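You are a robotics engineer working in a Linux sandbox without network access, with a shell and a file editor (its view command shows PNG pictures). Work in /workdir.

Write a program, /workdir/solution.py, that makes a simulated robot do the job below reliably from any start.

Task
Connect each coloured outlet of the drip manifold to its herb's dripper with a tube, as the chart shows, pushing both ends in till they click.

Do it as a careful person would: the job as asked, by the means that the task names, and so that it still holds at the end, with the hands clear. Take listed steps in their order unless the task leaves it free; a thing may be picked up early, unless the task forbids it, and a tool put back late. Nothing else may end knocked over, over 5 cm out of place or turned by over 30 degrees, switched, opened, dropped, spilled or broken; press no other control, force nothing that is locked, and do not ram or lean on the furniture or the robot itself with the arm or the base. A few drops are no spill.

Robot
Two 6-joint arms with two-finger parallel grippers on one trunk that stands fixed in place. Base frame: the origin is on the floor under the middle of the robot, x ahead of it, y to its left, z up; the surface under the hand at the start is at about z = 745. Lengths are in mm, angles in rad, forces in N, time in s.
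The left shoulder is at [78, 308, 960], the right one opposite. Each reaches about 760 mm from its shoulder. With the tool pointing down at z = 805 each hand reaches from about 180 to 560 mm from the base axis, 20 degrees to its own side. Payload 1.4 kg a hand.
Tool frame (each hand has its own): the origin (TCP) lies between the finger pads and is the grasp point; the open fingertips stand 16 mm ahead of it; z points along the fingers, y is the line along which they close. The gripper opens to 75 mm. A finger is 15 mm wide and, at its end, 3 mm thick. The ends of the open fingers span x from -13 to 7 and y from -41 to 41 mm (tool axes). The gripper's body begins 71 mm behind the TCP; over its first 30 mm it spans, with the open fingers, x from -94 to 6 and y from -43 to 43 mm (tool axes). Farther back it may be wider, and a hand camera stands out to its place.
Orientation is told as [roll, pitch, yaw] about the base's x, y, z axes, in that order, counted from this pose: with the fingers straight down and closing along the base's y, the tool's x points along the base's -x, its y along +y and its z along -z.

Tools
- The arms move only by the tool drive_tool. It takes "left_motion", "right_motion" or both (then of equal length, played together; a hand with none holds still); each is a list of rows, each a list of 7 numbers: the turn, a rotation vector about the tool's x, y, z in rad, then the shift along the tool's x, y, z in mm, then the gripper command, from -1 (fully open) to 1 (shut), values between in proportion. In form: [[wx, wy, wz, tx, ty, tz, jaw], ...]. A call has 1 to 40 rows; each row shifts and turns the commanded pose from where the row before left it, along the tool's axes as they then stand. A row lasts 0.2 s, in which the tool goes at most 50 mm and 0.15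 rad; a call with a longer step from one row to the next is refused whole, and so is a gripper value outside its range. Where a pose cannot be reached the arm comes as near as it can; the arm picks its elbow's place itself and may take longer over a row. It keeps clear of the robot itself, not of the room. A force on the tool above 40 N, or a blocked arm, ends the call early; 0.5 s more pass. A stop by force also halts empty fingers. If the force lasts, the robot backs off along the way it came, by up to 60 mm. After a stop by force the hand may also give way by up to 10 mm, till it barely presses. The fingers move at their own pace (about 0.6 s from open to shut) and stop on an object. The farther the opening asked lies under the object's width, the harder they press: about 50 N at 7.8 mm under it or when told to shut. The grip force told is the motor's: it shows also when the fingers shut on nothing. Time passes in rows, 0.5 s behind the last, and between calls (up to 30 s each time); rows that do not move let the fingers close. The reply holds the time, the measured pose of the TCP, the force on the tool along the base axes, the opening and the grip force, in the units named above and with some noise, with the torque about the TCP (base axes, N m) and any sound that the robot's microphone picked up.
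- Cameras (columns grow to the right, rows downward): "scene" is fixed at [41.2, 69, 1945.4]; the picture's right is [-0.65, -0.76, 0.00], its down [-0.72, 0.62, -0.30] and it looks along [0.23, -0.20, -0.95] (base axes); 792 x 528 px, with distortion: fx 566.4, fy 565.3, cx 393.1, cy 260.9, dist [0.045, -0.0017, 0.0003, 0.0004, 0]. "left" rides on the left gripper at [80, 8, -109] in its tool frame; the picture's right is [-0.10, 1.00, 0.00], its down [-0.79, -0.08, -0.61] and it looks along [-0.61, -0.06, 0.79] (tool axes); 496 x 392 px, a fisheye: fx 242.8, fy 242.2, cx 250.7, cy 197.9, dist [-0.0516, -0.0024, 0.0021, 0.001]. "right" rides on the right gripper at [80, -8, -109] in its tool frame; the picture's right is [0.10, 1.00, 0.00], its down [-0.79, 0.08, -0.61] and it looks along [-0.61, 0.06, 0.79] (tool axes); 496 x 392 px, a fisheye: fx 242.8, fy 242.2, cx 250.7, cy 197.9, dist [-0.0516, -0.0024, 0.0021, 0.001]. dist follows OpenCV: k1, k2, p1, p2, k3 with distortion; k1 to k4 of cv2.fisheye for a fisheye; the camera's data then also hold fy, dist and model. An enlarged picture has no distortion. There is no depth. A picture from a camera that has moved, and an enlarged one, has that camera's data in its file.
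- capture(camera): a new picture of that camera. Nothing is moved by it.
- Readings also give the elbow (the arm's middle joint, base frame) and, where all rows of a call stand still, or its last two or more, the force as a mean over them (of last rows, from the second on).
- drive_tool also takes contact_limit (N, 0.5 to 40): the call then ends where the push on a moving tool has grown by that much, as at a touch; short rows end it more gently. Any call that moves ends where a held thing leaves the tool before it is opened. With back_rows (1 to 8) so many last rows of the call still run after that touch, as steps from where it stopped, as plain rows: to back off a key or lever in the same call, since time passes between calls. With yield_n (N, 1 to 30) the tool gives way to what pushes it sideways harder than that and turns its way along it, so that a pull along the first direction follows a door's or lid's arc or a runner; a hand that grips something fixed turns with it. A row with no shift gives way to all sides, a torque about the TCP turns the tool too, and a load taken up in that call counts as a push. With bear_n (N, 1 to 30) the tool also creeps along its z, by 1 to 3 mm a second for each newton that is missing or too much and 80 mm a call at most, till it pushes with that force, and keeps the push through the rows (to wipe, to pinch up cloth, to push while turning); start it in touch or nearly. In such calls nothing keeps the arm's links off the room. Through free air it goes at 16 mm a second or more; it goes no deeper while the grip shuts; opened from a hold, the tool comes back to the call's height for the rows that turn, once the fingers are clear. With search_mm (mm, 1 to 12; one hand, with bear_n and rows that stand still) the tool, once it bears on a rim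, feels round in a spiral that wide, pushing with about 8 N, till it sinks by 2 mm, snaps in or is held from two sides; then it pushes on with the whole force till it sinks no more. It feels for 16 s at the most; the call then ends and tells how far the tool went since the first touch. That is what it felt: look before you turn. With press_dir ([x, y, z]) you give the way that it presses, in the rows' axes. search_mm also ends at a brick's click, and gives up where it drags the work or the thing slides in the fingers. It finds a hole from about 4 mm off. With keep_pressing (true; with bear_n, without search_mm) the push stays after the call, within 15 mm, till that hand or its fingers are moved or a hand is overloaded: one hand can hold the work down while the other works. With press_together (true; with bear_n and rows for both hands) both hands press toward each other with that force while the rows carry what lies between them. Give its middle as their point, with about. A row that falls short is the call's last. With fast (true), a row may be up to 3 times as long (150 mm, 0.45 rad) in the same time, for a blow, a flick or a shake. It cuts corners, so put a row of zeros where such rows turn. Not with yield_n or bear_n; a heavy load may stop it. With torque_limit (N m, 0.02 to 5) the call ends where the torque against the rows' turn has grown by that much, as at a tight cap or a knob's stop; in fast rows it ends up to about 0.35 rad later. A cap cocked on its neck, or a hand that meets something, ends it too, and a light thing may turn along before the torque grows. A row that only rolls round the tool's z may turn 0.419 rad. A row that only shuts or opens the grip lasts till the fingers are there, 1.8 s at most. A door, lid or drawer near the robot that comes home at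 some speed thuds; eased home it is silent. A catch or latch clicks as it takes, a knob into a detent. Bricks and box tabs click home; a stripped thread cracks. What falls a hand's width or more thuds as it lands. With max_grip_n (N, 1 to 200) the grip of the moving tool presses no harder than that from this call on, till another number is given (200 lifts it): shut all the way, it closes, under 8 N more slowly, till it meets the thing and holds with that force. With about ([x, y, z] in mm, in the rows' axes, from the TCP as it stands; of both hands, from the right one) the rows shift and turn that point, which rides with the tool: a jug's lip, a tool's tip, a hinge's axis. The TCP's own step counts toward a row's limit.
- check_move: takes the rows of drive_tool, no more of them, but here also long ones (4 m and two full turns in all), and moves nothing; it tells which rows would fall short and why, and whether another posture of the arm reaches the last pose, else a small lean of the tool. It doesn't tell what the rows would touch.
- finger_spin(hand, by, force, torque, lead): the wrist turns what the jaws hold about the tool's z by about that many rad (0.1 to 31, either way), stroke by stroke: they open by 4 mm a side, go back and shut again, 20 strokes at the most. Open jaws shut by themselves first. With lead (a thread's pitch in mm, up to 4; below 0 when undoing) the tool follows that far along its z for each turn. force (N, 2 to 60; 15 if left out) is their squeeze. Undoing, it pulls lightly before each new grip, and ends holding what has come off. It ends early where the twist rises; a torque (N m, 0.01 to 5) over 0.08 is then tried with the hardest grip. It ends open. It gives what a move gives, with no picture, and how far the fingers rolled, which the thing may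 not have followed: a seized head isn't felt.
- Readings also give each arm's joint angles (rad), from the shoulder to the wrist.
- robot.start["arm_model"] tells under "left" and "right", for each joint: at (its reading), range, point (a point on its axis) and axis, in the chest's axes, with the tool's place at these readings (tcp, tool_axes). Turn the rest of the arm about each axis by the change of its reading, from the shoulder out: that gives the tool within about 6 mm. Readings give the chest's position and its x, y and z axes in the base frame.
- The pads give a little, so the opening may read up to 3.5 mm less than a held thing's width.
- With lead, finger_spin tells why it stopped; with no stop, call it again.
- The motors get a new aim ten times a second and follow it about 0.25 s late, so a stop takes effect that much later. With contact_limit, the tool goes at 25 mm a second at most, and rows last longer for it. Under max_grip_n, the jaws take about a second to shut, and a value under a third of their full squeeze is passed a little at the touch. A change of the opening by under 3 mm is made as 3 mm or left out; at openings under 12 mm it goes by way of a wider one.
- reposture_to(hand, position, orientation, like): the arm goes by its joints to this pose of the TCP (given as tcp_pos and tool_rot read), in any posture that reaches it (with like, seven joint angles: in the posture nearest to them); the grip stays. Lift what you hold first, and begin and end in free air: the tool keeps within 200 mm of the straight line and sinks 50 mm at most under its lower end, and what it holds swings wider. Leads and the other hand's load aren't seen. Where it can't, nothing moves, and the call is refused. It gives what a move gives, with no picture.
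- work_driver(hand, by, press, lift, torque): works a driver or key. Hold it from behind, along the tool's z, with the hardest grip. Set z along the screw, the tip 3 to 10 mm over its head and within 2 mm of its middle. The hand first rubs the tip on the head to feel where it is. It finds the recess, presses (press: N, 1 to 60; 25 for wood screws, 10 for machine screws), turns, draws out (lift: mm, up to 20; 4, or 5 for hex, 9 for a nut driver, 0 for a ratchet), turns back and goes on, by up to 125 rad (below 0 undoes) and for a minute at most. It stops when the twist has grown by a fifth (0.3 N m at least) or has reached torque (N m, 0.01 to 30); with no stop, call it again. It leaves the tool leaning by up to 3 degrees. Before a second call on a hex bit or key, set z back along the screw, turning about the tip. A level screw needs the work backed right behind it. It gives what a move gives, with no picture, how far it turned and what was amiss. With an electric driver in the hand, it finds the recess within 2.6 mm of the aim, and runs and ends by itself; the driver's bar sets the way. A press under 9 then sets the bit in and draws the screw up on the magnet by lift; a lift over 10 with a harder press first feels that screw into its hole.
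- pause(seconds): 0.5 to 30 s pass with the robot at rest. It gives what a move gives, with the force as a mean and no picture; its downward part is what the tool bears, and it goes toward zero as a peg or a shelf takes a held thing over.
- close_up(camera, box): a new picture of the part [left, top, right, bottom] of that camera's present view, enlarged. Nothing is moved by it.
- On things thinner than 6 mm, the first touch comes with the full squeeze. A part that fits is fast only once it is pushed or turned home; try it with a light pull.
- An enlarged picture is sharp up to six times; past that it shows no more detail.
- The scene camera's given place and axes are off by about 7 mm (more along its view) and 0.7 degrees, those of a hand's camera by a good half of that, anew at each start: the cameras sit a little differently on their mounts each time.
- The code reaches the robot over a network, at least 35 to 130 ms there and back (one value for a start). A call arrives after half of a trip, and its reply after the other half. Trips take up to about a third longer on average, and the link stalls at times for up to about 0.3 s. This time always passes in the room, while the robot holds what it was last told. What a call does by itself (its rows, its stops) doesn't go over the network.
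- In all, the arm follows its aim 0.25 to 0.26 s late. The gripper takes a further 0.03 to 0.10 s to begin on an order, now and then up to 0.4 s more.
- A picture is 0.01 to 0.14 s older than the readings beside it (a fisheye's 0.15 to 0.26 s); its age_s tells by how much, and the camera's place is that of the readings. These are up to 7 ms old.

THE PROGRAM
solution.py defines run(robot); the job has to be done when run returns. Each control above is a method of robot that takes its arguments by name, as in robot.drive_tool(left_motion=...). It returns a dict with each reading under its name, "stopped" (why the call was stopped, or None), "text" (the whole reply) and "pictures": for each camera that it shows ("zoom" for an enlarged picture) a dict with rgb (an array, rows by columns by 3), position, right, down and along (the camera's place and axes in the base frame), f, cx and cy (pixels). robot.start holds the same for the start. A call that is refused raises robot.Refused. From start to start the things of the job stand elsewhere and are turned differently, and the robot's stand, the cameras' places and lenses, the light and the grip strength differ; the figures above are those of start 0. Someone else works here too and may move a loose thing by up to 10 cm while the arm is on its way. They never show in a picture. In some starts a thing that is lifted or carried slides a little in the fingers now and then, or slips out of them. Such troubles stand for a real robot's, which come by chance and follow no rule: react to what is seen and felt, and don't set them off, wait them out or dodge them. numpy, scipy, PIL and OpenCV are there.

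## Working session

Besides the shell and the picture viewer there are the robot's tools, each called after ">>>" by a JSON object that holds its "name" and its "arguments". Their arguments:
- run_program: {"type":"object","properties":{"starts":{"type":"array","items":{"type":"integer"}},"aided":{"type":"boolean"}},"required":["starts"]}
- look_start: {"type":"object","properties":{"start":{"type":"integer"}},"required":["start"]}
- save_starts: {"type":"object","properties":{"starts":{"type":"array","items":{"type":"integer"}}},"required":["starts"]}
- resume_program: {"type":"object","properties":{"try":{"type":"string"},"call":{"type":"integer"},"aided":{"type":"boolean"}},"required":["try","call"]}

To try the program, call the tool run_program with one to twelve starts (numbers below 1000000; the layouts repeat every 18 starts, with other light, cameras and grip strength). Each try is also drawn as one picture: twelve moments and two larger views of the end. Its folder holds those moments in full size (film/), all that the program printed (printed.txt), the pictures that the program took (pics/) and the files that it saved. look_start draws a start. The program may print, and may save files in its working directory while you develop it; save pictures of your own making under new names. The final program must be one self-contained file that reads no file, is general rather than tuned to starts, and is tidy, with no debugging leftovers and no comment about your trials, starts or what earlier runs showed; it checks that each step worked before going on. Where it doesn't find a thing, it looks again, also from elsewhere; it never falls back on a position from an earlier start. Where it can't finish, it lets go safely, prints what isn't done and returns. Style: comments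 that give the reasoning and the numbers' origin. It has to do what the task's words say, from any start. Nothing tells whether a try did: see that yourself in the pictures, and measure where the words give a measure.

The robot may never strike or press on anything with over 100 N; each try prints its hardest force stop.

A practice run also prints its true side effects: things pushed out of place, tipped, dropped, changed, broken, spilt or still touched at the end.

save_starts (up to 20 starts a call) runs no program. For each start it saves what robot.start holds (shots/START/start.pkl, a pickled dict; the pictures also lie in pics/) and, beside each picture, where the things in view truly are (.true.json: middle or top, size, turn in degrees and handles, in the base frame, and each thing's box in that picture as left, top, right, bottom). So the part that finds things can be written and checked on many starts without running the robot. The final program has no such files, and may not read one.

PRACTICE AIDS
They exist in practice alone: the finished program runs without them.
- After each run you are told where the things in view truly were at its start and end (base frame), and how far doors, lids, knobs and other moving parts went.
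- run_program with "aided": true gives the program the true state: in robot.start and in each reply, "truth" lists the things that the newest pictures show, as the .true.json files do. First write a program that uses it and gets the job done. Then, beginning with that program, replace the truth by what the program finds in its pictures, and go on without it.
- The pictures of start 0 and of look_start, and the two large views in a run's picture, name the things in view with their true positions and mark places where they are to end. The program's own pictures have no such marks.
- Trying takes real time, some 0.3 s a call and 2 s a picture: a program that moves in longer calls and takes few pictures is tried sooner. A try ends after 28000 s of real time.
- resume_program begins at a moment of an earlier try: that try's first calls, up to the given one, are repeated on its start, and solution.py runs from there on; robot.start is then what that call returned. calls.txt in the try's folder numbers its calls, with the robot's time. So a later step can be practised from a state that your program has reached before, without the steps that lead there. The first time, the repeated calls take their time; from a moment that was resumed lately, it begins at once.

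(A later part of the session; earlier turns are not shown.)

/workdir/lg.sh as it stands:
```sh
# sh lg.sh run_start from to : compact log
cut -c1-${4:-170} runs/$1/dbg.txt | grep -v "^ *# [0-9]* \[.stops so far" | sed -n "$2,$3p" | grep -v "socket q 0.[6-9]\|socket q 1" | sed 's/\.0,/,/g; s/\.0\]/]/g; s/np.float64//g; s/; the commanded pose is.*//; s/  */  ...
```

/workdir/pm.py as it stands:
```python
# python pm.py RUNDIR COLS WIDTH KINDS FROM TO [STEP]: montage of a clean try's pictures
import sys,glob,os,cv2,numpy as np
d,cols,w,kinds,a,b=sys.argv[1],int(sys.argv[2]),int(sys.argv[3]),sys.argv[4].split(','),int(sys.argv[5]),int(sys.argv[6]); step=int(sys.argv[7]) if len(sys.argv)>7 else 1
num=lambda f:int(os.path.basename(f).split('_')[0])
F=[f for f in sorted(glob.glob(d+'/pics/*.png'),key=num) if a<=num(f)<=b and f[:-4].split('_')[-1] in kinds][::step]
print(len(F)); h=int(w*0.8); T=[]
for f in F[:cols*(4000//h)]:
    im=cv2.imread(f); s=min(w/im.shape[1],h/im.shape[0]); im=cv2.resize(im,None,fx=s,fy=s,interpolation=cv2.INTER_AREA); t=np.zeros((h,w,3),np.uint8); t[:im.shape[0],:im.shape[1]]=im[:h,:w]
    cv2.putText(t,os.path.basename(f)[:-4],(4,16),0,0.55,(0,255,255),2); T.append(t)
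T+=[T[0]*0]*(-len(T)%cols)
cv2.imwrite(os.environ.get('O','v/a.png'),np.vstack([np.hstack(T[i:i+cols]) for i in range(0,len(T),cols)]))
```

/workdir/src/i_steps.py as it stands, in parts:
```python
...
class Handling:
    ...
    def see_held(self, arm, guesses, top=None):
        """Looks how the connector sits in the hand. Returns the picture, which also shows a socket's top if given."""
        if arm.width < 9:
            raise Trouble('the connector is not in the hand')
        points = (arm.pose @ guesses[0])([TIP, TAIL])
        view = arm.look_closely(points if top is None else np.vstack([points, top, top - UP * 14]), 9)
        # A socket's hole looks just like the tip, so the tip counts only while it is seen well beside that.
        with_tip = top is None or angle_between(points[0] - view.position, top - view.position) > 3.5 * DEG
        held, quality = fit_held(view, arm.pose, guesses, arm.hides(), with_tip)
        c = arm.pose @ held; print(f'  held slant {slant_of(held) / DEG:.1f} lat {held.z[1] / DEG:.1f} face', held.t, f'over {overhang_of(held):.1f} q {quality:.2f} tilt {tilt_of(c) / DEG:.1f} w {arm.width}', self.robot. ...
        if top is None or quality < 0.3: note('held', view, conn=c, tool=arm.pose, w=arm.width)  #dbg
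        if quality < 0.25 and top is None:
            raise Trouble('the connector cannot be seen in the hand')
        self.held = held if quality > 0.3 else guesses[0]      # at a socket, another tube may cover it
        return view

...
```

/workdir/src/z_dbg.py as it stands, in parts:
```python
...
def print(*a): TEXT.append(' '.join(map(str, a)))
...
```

View /workdir/v/a.png

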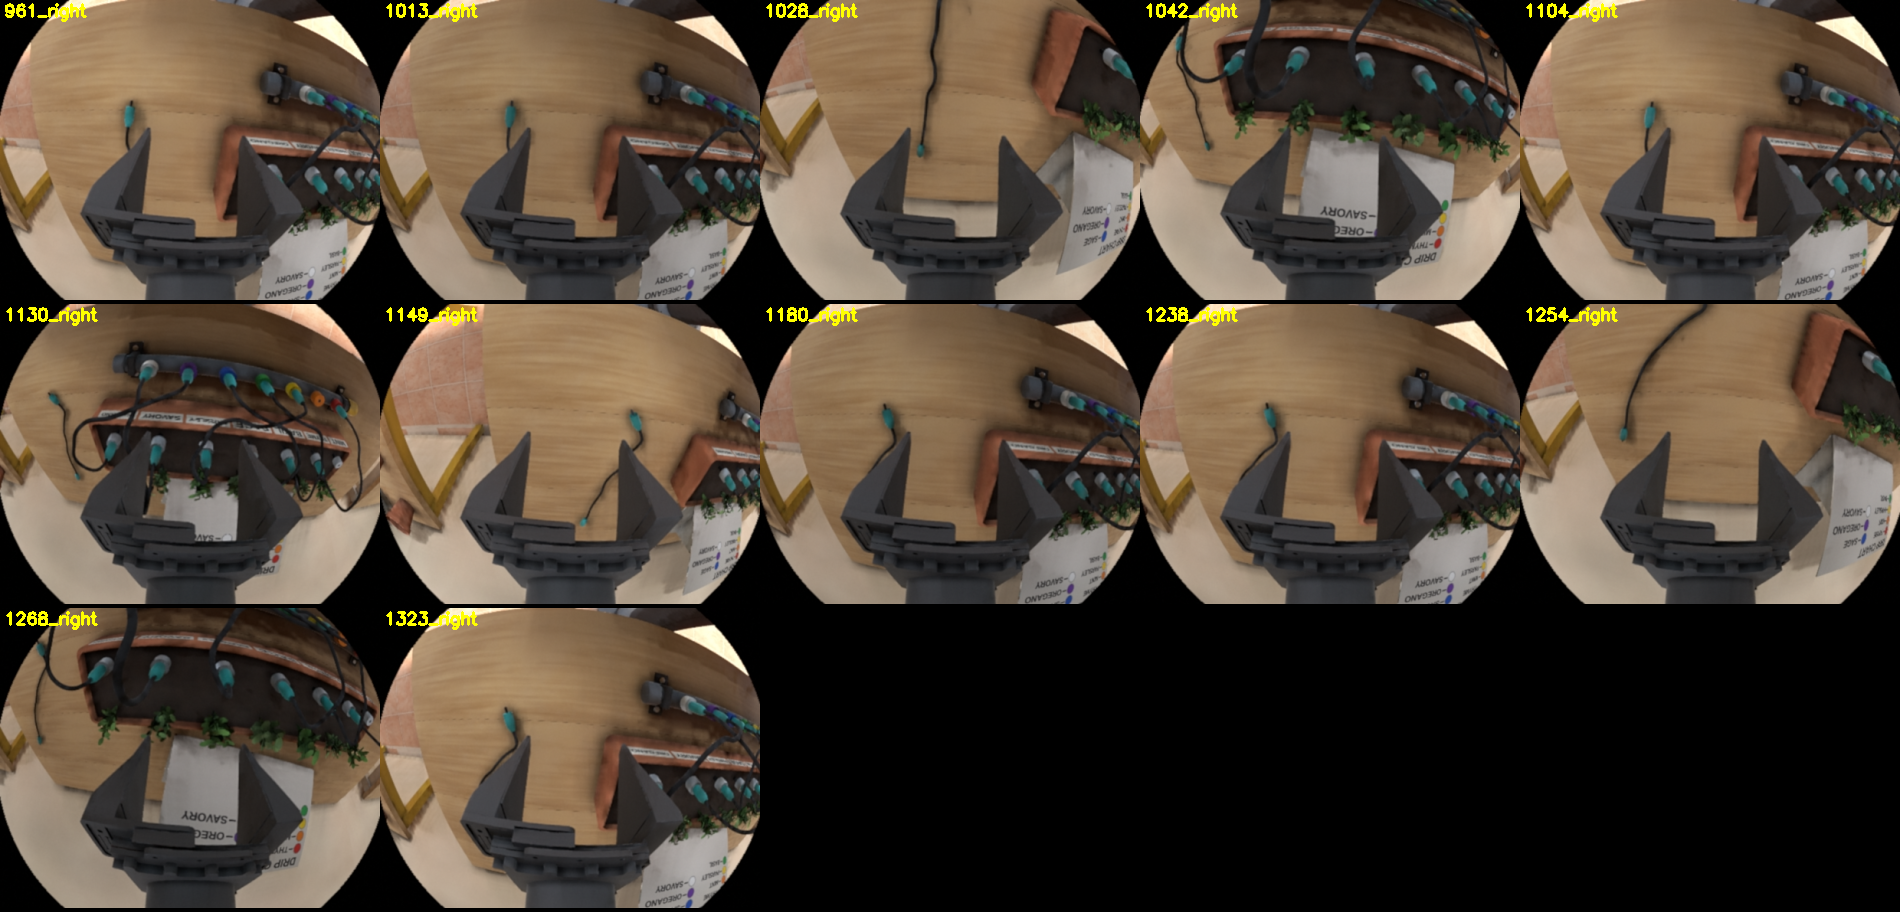

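View /workdir/v/b.png

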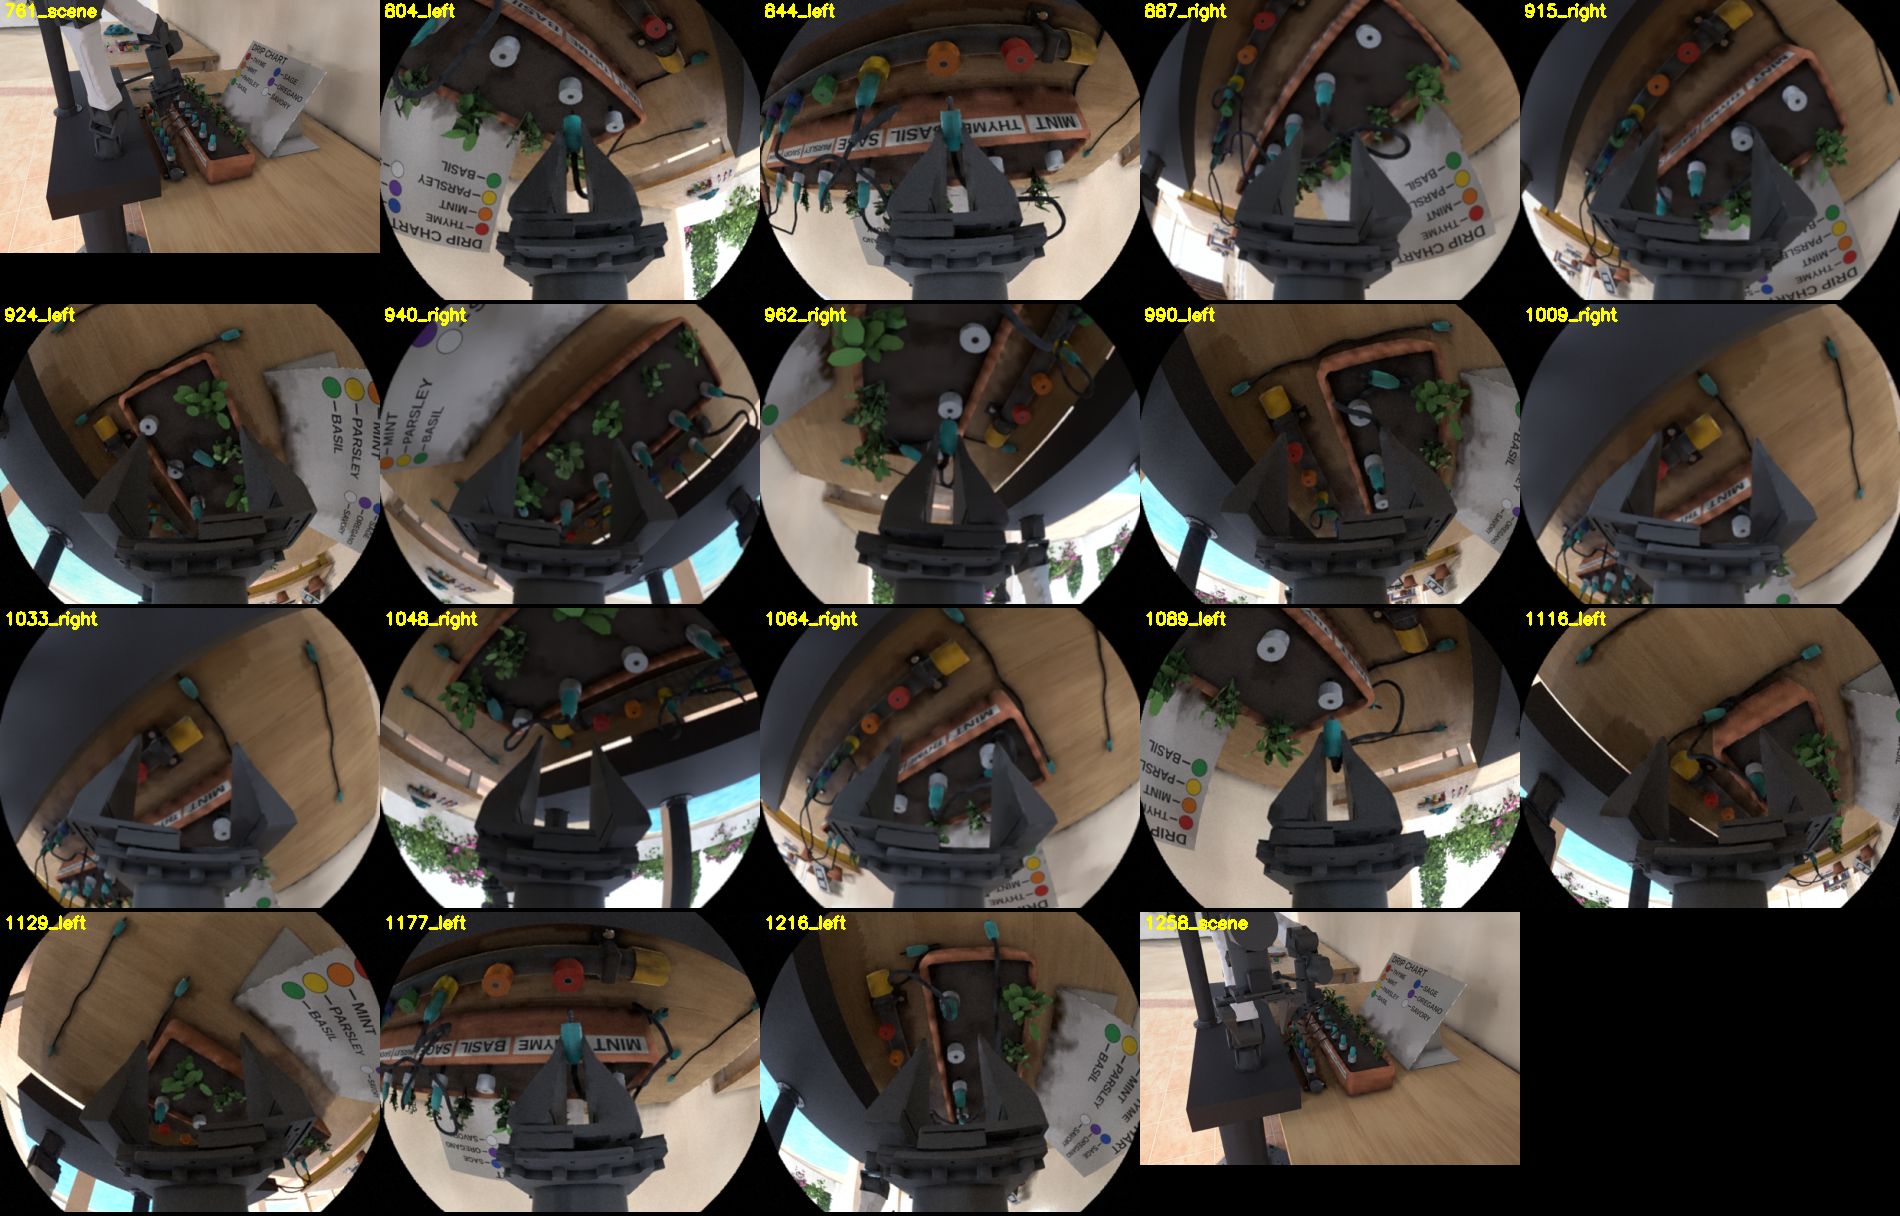

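```bash
cd /workdir && cat > /tmp/q5.py <<'EOF'
import sys,glob,os,json,numpy as np
for s in ('052_start119','052_start121','051_start112','052_start114'):
    F=sorted(glob.glob(f'runs/{s}/pics/*.json'),key=lambda f:int(os.path.basename(f).split('_')[0]))
    print(s,[os.path.basename(f)[:-5] for f in F if 'scene' in f])
EOF
python /tmp/q5.py; python pm.py runs/052_start119 6 310 zoom,right 868 916; O=v/b.png python pm.py runs/052_start116 6 310 zoom,right,left,scene 40 66
```

```text
052_start119 ['000_scene', '004_scene', '005_scene', '060_scene', '314_scene', '334_scene', '459_scene', '596_scene', '761_scene', '1258_scene', '1427_scene', '1747_scene', '1795_scene', '1854_scene']
052_start121 ['000_scene', '004_scene', '005_scene', '051_scene', '208_scene', '344_scene', '468_scene', '607_scene', '996_scene', '1108_scene']
051_start112 ['000_scene', '004_scene', '005_scene', '050_scene', '213_scene', '339_scene', '461_scene', '635_scene', '682_scene', '885_scene', '898_scene', '1008_scene', '1058_scene']
052_start114 ['000_scene', '004_scene', '005_scene', '049_scene', '632_scene', '770_scene', '879_scene', '1028_scene', '1344_scene', '1451_scene']
12
16
```

View /workdir/v/a.png

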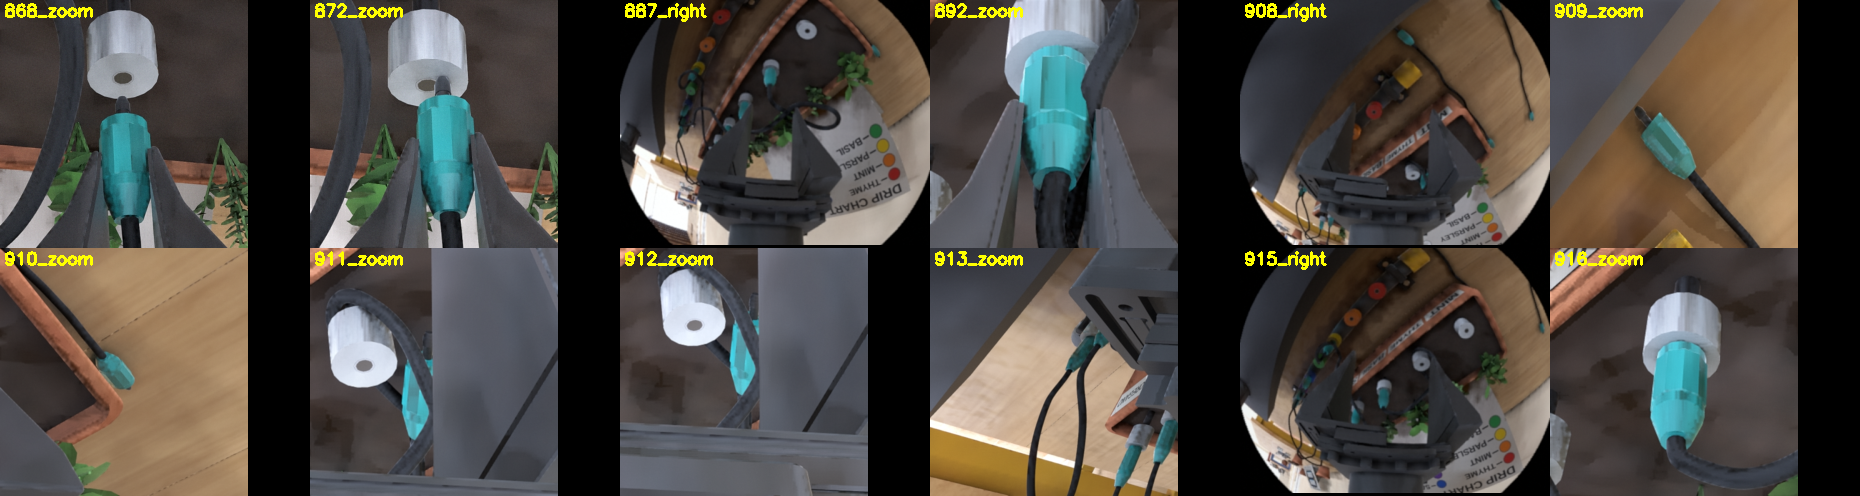

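View /workdir/v/b.png

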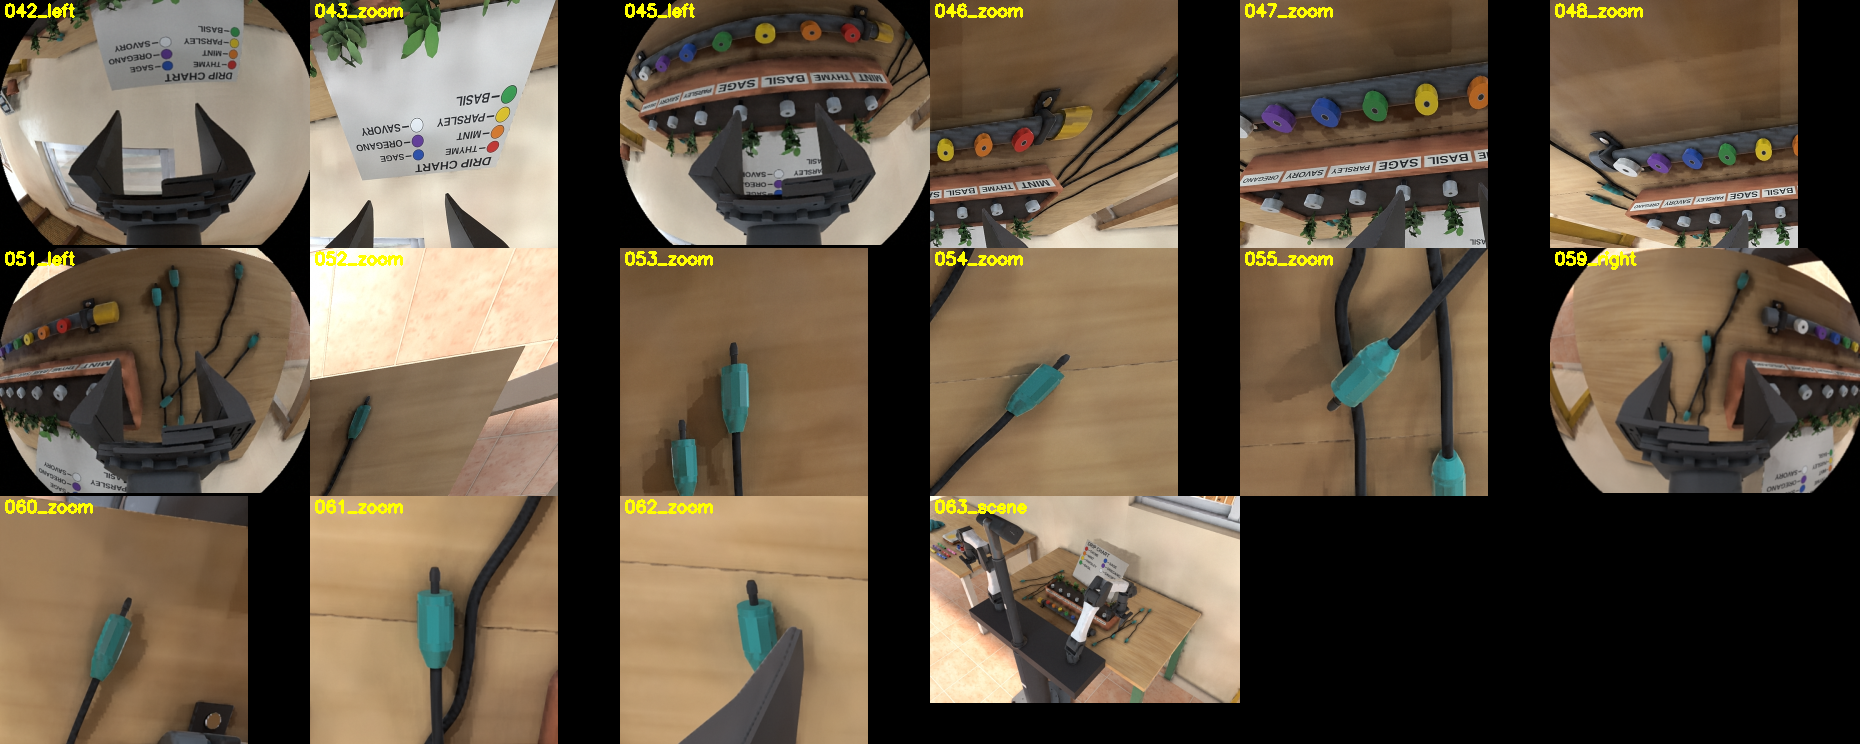

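```bash
cd /workdir; for f in runs/04[0-8]*/dbg.txt; do grep -a -A4 "^SHIFT\|^RELAY" $f | grep -a "SHIFT\|RELAY\|held slant\|TROUBLE" | sed 's/np.float64//g; s/  */ /g' | cut -c1-95 | tr '\n' '|' | sed 's/|SHIFT/\nSHIFT/g; s/|RELAY/\nRELAY/g' | sed 's/held slant//g; s/ None//g; s/cost [0-9.]* //' | cut -c1-230; echo; done | grep -v '^$' | head -50
cat > /tmp/q6.py <<'EOF'
# the picture taken right after shutting on a plug: a hand's wide picture, then moves only, then one zoom, in calls.txt
import glob,os,cv2,numpy as np,json
num=lambda f:int(os.path.basename(f).split('_')[0]); T=[]
for d in sorted(glob.glob('runs/05[12]_start*')):
    F=sorted(glob.glob(d+'/pics/*.png'),key=num)
    for a,b in zip(F,F[1:]):
        if a[:-4].endswith(('left','right')) and b.endswith('zoom.png') and num(b)-num(a)>=3 and num(a)>70:
            im=cv2.resize(cv2.imread(b),(236,236),interpolation=cv2.INTER_AREA)
            if (im[150:,:,1].astype(int)-im[150:,:,2]>40).mean()>0.03:
                cv2.putText(im,d[-3:]+':'+str(num(b)),(4,16),0,0.55,(0,255,255),2); T.append(im)
print(len(T)); T+=[T[0]*0]*(-len(T)%8)
cv2.imwrite('v/a.png',np.vstack([np.hstack(T[i:i+8]) for i in range(0,len(T),8)]))
EOF
python /tmp/q6.py
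```

```text
RELAY right 7.468901115668198 178|  21.2 lat 0.5 face [ 2.4 0.4 23.5] over 15.6 q 0.82 tilt 0.6 w 13.0 ([318.0, 202.0, |  21.4 lat -0.2 face [ 2.8 -0.3 24.1] over 16.4 q 0.90 tilt 0.2 w 13.0 ([318.0, 202.0
RELAY right 9.420596822173627 238|  20.2 lat 0.7 face [ 3.8 0.2 23.6] over 16.3 q 0.76 tilt 0.9 w 13.0 ([289.0, -492.0,|  20.9 lat -0.0 face [ 3.6 0.3 24.1] over 16.7 q 0.81 tilt 0.5 w 12.7 ([289.0, -492.0
RELAY right 9.101956118946633 278|  27.8 lat -0.1 face [ 6.9 1.3 22.6] over 16.6 q 0.67 tilt 1.5 w 13.0 ([311.0, 96.0, |  30.0 lat -0.2 face [ 6.5 1.5 23.3] over 17.0 q 0.86 tilt 0.9 w 12.7 ([311.0, 96.0, |
RELAY left 8.61615430897871 147|  27.9 lat -0.0 face [ 5. -1.3 23.2] over 16.3 q 0.63 tilt 1.3 w 12.7|  27.4 lat 0.4 face [ 4.9 -0.9 23.4] over 16.4 q 0.79 tilt 2.0 w 12.7
RELAY left 9.564405491209602 187|  20.7 lat -0.4 face [ 3.1 -1.2 25.9] over 18.2 q 0.81 tilt 0.5 w 12.5|  21.0 lat 0.0 face [ 2.9 -0.9 25.7] over 18.0 q 0.90 tilt 0.4 w 12.5
RELAY left 11.646600896447378 739|  27.2 lat -0.3 face [ 3.8 -1.1 25.1] over 17.4 q 0.45 tilt 2.0 w 12.7|  28.9 lat -0.2 face [ 3.2 -1. 26.7] over 18.4 q 0.78 tilt 1.0 w 12.7
RELAY right 12.019752665847005 1175|  13.3 lat -1.0 face [ 1.1 0.4 27.7] over 19.7 q 0.83 tilt 0.8 w 12.5|  12.6 lat -0.6 face [ 1.2 0.2 27. ] over 19.0 q 0.89 tilt 0.6 w 12.5
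RELAY left 12.690992190265451 1272|  13.9 lat -0.3 face [ 3.2 -0.4 27.7] over 20.2 q 0.77 tilt 1.2 w 12.3|  15.0 lat 0.1 face [ 2.9 -0.5 28.7] over 21.0 q 0.83 tilt 3.0 w 12.3
RELAY left 11.731515392893169 1315|  20.8 lat -0.6 face [ 1.6 -1. 25.4] over 17.2 q 0.71 tilt 0.9 w 12.7|  21.0 lat -0.0 face [ 1.6 -0.5 25.5] over 17.2 q 0.81 tilt 0.4 w 12.7
RELAY left 12.503579302924065 1359|  20.8 lat -0.2 face [-0.1 -1.1 25.1] over 16.3 q 0.80 tilt 0.6 w 12.5|  20.4 lat 0.1 face [ 0.4 -0.7 24.9] over 16.4 q 0.76 tilt 1.3 w 12.5
RELAY left 13.727189472906815 1399|  20.5 lat -0.5 face [ 2. -1.2 27.1] over 19.0 q 0.76 tilt 0.9 w 12.5|  20.4 lat 0.1 face [ 2.6 -0.9 26.8] over 18.9 q 0.83 tilt 0.8 w 12.5
RELAY left 15.854846354796882 1441|  20.8 lat -0.5 face [-0.5 -1. 25.8] over 16.8 q 0.72 tilt 0.7 w 12.7|  20.4 lat -0.7 face [-0.7 -1. 25. ] over 16.0 q 0.92 tilt 0.9 w 12.7
RELAY left 13.758443141233343 1574|  25.6 lat -0.2 face [ 6.8 -0.9 25.3] over 18.9 q 0.69 tilt 3.6 w 12.7|  28.0 lat 0.1 face [ 5.5 -0.8 28.2] over 20.9 q 0.86 tilt 1.7 w 12.7|
RELAY left 9.153817829150052 99|  27.5 lat -1.2 face [ 3.9 -0.3 24.6] over 17.0 q 0.44 tilt 2.0 w 12.6|  29.0 lat 0.1 face [ 2.9 -0.1 25.9] over 17.5 q 0.81 tilt 0.3 w 12.6
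RELAY left 9.81160099457148 141|  19.0 lat -2.5 face [ 4.3 0.5 21.3] over 14.3 q 0.77 tilt 3.4 w 12.6|  23.1 lat -0.5 face [ 2.4 0.3 26. ] over 17.9 q 0.83 tilt 1.8 w 12.6
RELAY right 9.751130062036275 182|  28.2 lat 0.9 face [ 7.8 0.1 22.9] over 17.3 q 0.68 tilt 1.2 w 12.3|  29.7 lat -0.5 face [ 7.7 -0.3 23.9] over 18.1 q 0.69 tilt 1.1 w 12.3
RELAY right 13.683430783399745 351|  3.8 lat 0.2 face [-3. 1.3 23.6] over 15.4 q 0.48 tilt 0.5 w 12.6|  4.3 lat 0.0 face [-3.4 1.1 24.3] over 16.1 q 0.53 tilt 1.1 w 12.6
RELAY right 13.921923210985671 543|  5.6 lat 3.6 face [-2.3 3. 28.4] over 20.3 q 0.61 tilt 8.6 w 12.3|  11.4 lat 0.0 face [ 3.6 1.1 24.6] over 17.2 q 0.91 tilt 2.1 w 12.3
RELAY right 15.208382971737358 582|  12.7 lat 1.3 face [ 2.4 1.3 26.2] over 18.5 q 0.54 tilt 1.4 w 12.6|  13.1 lat 0.2 face [ 2.9 1. 25.4] over 17.8 q 0.85 tilt 0.9 w 12.6
RELAY right 14.399580199795373 634|  34.6 lat 4.7 face [ 3.9 1.8 15.6] over 9.2 q 0.38 tilt 22.1 w 12.6|TROUBLE the fingers get no good hold 639
RELAY right 16.130008290924515 650|  3.6 lat 1.8 face [-0.3 2.1 27.4] over 19.4 q 0.59 tilt 1.6 w 12.6|  3.8 lat 0.1 face [ 0.7 1. 26.6] over 18.7 q 0.87 tilt 0.4 w 12.6
RELAY right 16.390296597395015 697|  4.8 lat 0.5 face [-0.1 0.9 27.3] over 19.3 q 0.84 tilt 1.1 w 12.3|  6.2 lat -0.2 face [ 0. 0.6 27.7] over 19.7 q 0.70 tilt 2.4 w 12.3
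RELAY right 17.783209962817498 743|  5.4 lat 0.2 face [-1.4 0.7 27. ] over 18.9 q 0.85 tilt 1.5 w 12.3|  5.7 lat -0.2 face [-1.5 1. 27. ] over 18.8 q 0.72 tilt 1.8 w 12.3
RELAY right 18.995044739409558 792|  4.8 lat 3.6 face [ 4. 0.5 20.1] over 12.5 q 0.75 tilt 3.6 w 12.6|  3.7 lat -0.0 face [ 0.7 0.3 26.2] over 18.2 q 0.79 tilt 0.1 w 12.6
RELAY right 19.428080398879462 837|  0.4 lat -0.1 face [ 4.4 0.4 22.1] over 14.1 q 0.68 tilt 4.1 w 12.6|  0.6 lat 0.0 face [ 3.4 0.2 22.8] over 14.9 q 0.77 tilt 3.7 w 12.6
RELAY right 18.71765414695875 933|  4.0 lat 0.6 face [-0.5 0.8 27. ] over 19.0 q 0.82 tilt 0.6 w 12.3|  4.0 lat -0.1 face [-0.4 0.6 26.9] over 18.9 q 0.79 tilt 0.1 w 12.3
RELAY left 18.88395695821589 983|  26.2 lat 2.8 face [ 0.8 0.7 31.8] over 22.2 q 0.43 tilt 4.0 w 12.6|TROUBLE the fingers get no good hold 991
RELAY right 21.785796128371494 1001|  -1.9 lat 1.9 face [-8.3 2.6 31.2] over 23.5 q 0.71 tilt 6.0 w 12.6|  4.2 lat 0.1 face [-2.7 1.1 28. ] over 19.8 q 0.87 tilt 1.3 w 12.6|
SHIFT right 13 yaw 90 az 90 slant 13 183|  15.5 lat -0.3 face [ 1.9 0.5 26.6] over 18.7 q 0.76 tilt 2.4 w 13.1 ([335.0, -322.0|  14.8 lat 0.1 face [ 1.8 0.5 26. ] over 18.1 q 0.79 tilt 1.7 w 12.8 ([336.0, -321.0,
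SHIFT right 8 yaw -60 az -90 slant 13 803|  14.9 lat -0.6 face [ 3. 1.3 25.4] over 17.9 q 0.77 tilt 2.0 w 12.8 ([335.0, 47.0, 8|  15.0 lat 0.1 face [ 3.2 1.8 25.5] over 18.0 q 0.86 tilt 2.1 w 12.8 ([337.0, 50.0, 8
SHIFT right 8 yaw -60 az -90 slant 13 968|  10.5 lat 1.1 face [ 4.8 1.9 22.4] over 15.2 q 0.65 tilt 2.4 w 13.1 ([335.0, 48.0, 8|  12.3 lat -0.3 face [ 3.9 1.1 24.9] over 17.5 q 0.65 tilt 0.4 w 12.8 ([334.0, 52.0, |
SHIFT right 13 yaw 90 az 90 slant 21 158|  21.8 lat -0.5 face [ 2.7 0.5 26.2] over 18.3 q 0.73 tilt 0.9 w 12.5|  21.0 lat 0.2 face [ 2.8 0.7 25.5] over 17.7 q 0.79 tilt 0.2 w 12.5
SHIFT left 7 yaw -90 az -90 slant 29 575|  31.8 lat -0.2 face [ 6.8 0.2 24.3] over 17.9 q 0.71 tilt 2.8 w 12.5|  31.3 lat -0.1 face [ 7. 0.2 23.8] over 17.6 q 0.77 tilt 2.2 w 12.5
SHIFT left 7 yaw -90 az -90 slant 29 734|  31.4 lat -0.3 face [ 6.8 0.2 25.2] over 18.7 q 0.69 tilt 2.4 w 12.5|  29.3 lat -0.7 face [ 7.8 0.3 24.1] over 18.3 q 0.78 tilt 1.6 w 12.5|
SHIFT right 13 yaw 88 az 88 slant 13 142|  13.6 lat 2.5 face [ 3.5 0.9 25. ] over 17.6 q 0.75 tilt 2.5 w 13.3|  13.8 lat 1.2 face [ 3. 0.8 25.9] over 18.3 q 0.90 tilt 1.3 w 12.9
SHIFT right 8 yaw -62 az -92 slant 4 651|  4.3 lat 0.8 face [-0.6 1. 26.6] over 18.6 q 0.88 tilt 0.7 w 12.9|  4.5 lat 0.0 face [-1.4 1.6 26.5] over 18.4 q 0.97 tilt 0.2 w 12.9
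SHIFT right 7 yaw -52 az -92 slant 13 824|  15.1 lat -0.0 face [ 0.2 0.8 30.8] over 22.3 q 0.42 tilt 1.9 w 12.9|  6.8 lat -1.9 face [-3.5 -0.1 31.4] over 22.9 q 0.26 tilt 7.0 w 12.9
SHIFT left 7 yaw -145 az -155 slant 21 1061|  23.0 lat 0.7 face [ 2.8 0.5 26.7] over 18.7 q 0.79 tilt 2.2 w 12.9|  23.3 lat 0.5 face [ 2.6 0.2 27.1] over 19.0 q 0.74 tilt 0.5 w 12.9|
SHIFT right 13 yaw 88 az 88 slant 21 141|  23.7 lat 1.0 face [ 3.6 0.2 27.9] over 20.1 q 0.67 tilt 3.0 w 12.6|  22.9 lat 0.5 face [ 3. -0.2 27.2] over 19.2 q 0.79 tilt 2.1 w 12.6
SHIFT right 8 yaw -62 az -92 slant 13 572|  17.6 lat 0.4 face [ 0.7 1. 25.8] over 17.5 q 0.70 tilt 4.7 w 12.6|  15.5 lat -0.0 face [ 1.1 0.7 24. ] over 16.0 q 0.80 tilt 2.6 w 12.6
SHIFT left 7 yaw -92 az -92 slant 29 719|  29.9 lat -0.3 face [ 3.6 0. 24.5] over 16.6 q 0.66 tilt 0.8 w 12.6|  28.9 lat -0.5 face [ 4.1 0.2 24.5] over 16.9 q 0.78 tilt 1.1 w 12.6|
SHIFT right 13 yaw 82 az 92 slant 21 154|  22.7 lat 0.7 face [ 2.1 0.8 26.3] over 18.0 q 0.77 tilt 1.9 w 12.6|  22.9 lat 0.7 face [ 2. 0.9 26.1] over 17.9 q 0.80 tilt 1.9 w 12.6
SHIFT right 7 yaw -48 az -88 slant 21 551|  20.9 lat 0.3 face [ 5.2 0.4 22.5] over 15.8 q 0.67 tilt 0.5 w 12.6|  22.0 lat 0.1 face [ 4.7 0.1 23.7] over 16.7 q 0.79 tilt 0.6 w 12.6
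SHIFT right 7 yaw -58 az -88 slant 13 717|  17.9 lat 0.4 face [ 0.1 0.1 26.5] over 17.9 q 0.74 tilt 4.9 w 12.6|  14.5 lat 0.6 face [ 1.5 -0.1 23.3] over 15.5 q 0.79 tilt 1.7 w 12.6
SHIFT left 7 yaw -141 az -151 slant 21 869|  20.7 lat -0.7 face [ 5.7 -0.3 28.8] over 21.8 q 0.62 tilt 0.8 w 12.6|  21.7 lat -0.6 face [ 4.8 -0.4 29.9] over 22.5 q 0.75 tilt 0.7 w 12.6|
SHIFT right 13 yaw 90 az 90 slant 21 153|  19.0 lat 0.8 face [ 3.3 -0.5 22. ] over 14.7 q 0.68 tilt 2.1 w 12.7|  19.8 lat 0.8 face [ 3. -0.5 23.1] over 15.5 q 0.77 tilt 1.2 w 12.7
SHIFT right 8 yaw -60 az -90 slant 13 556|  12.8 lat 0.2 face [ 4.8 -1.2 22.8] over 15.7 q 0.71 tilt 0.4 w 12.6|  14.3 lat -0.1 face [ 3.6 -0.7 25.6] over 18.2 q 0.84 tilt 1.7 w 12.5
SHIFT left 7 yaw -90 az -90 slant 21 700|  21.8 lat -2.1 face [ 3. 0.8 25.8] over 18.0 q 0.64 tilt 2.3 w 12.7|  20.5 lat -1.7 face [ 3. 0.9 25.1] over 17.4 q 0.77 tilt 1.2 w 12.7|
SHIFT right 13 yaw 91 az 91 slant 29 154|  31.7 lat 0.4 face [ 7.1 -0.3 27.1] over 20.5 q 0.70 tilt 2.6 w 12.4|  29.2 lat 0.4 face [ 7.6 -0.1 25.8] over 19.7 q 0.76 tilt 0.2 w 12.4
SHIFT left 7 yaw -89 az -89 slant 21 572|  24.5 lat 0.6 face [ 2.4 1.3 27.5] over 19.2 q 0.68 tilt 3.9 w 12.8|  22.8 lat 0.6 face [ 2.5 1.5 26. ] over 18.0 q 0.81 tilt 2.2 w 12.8
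41
```

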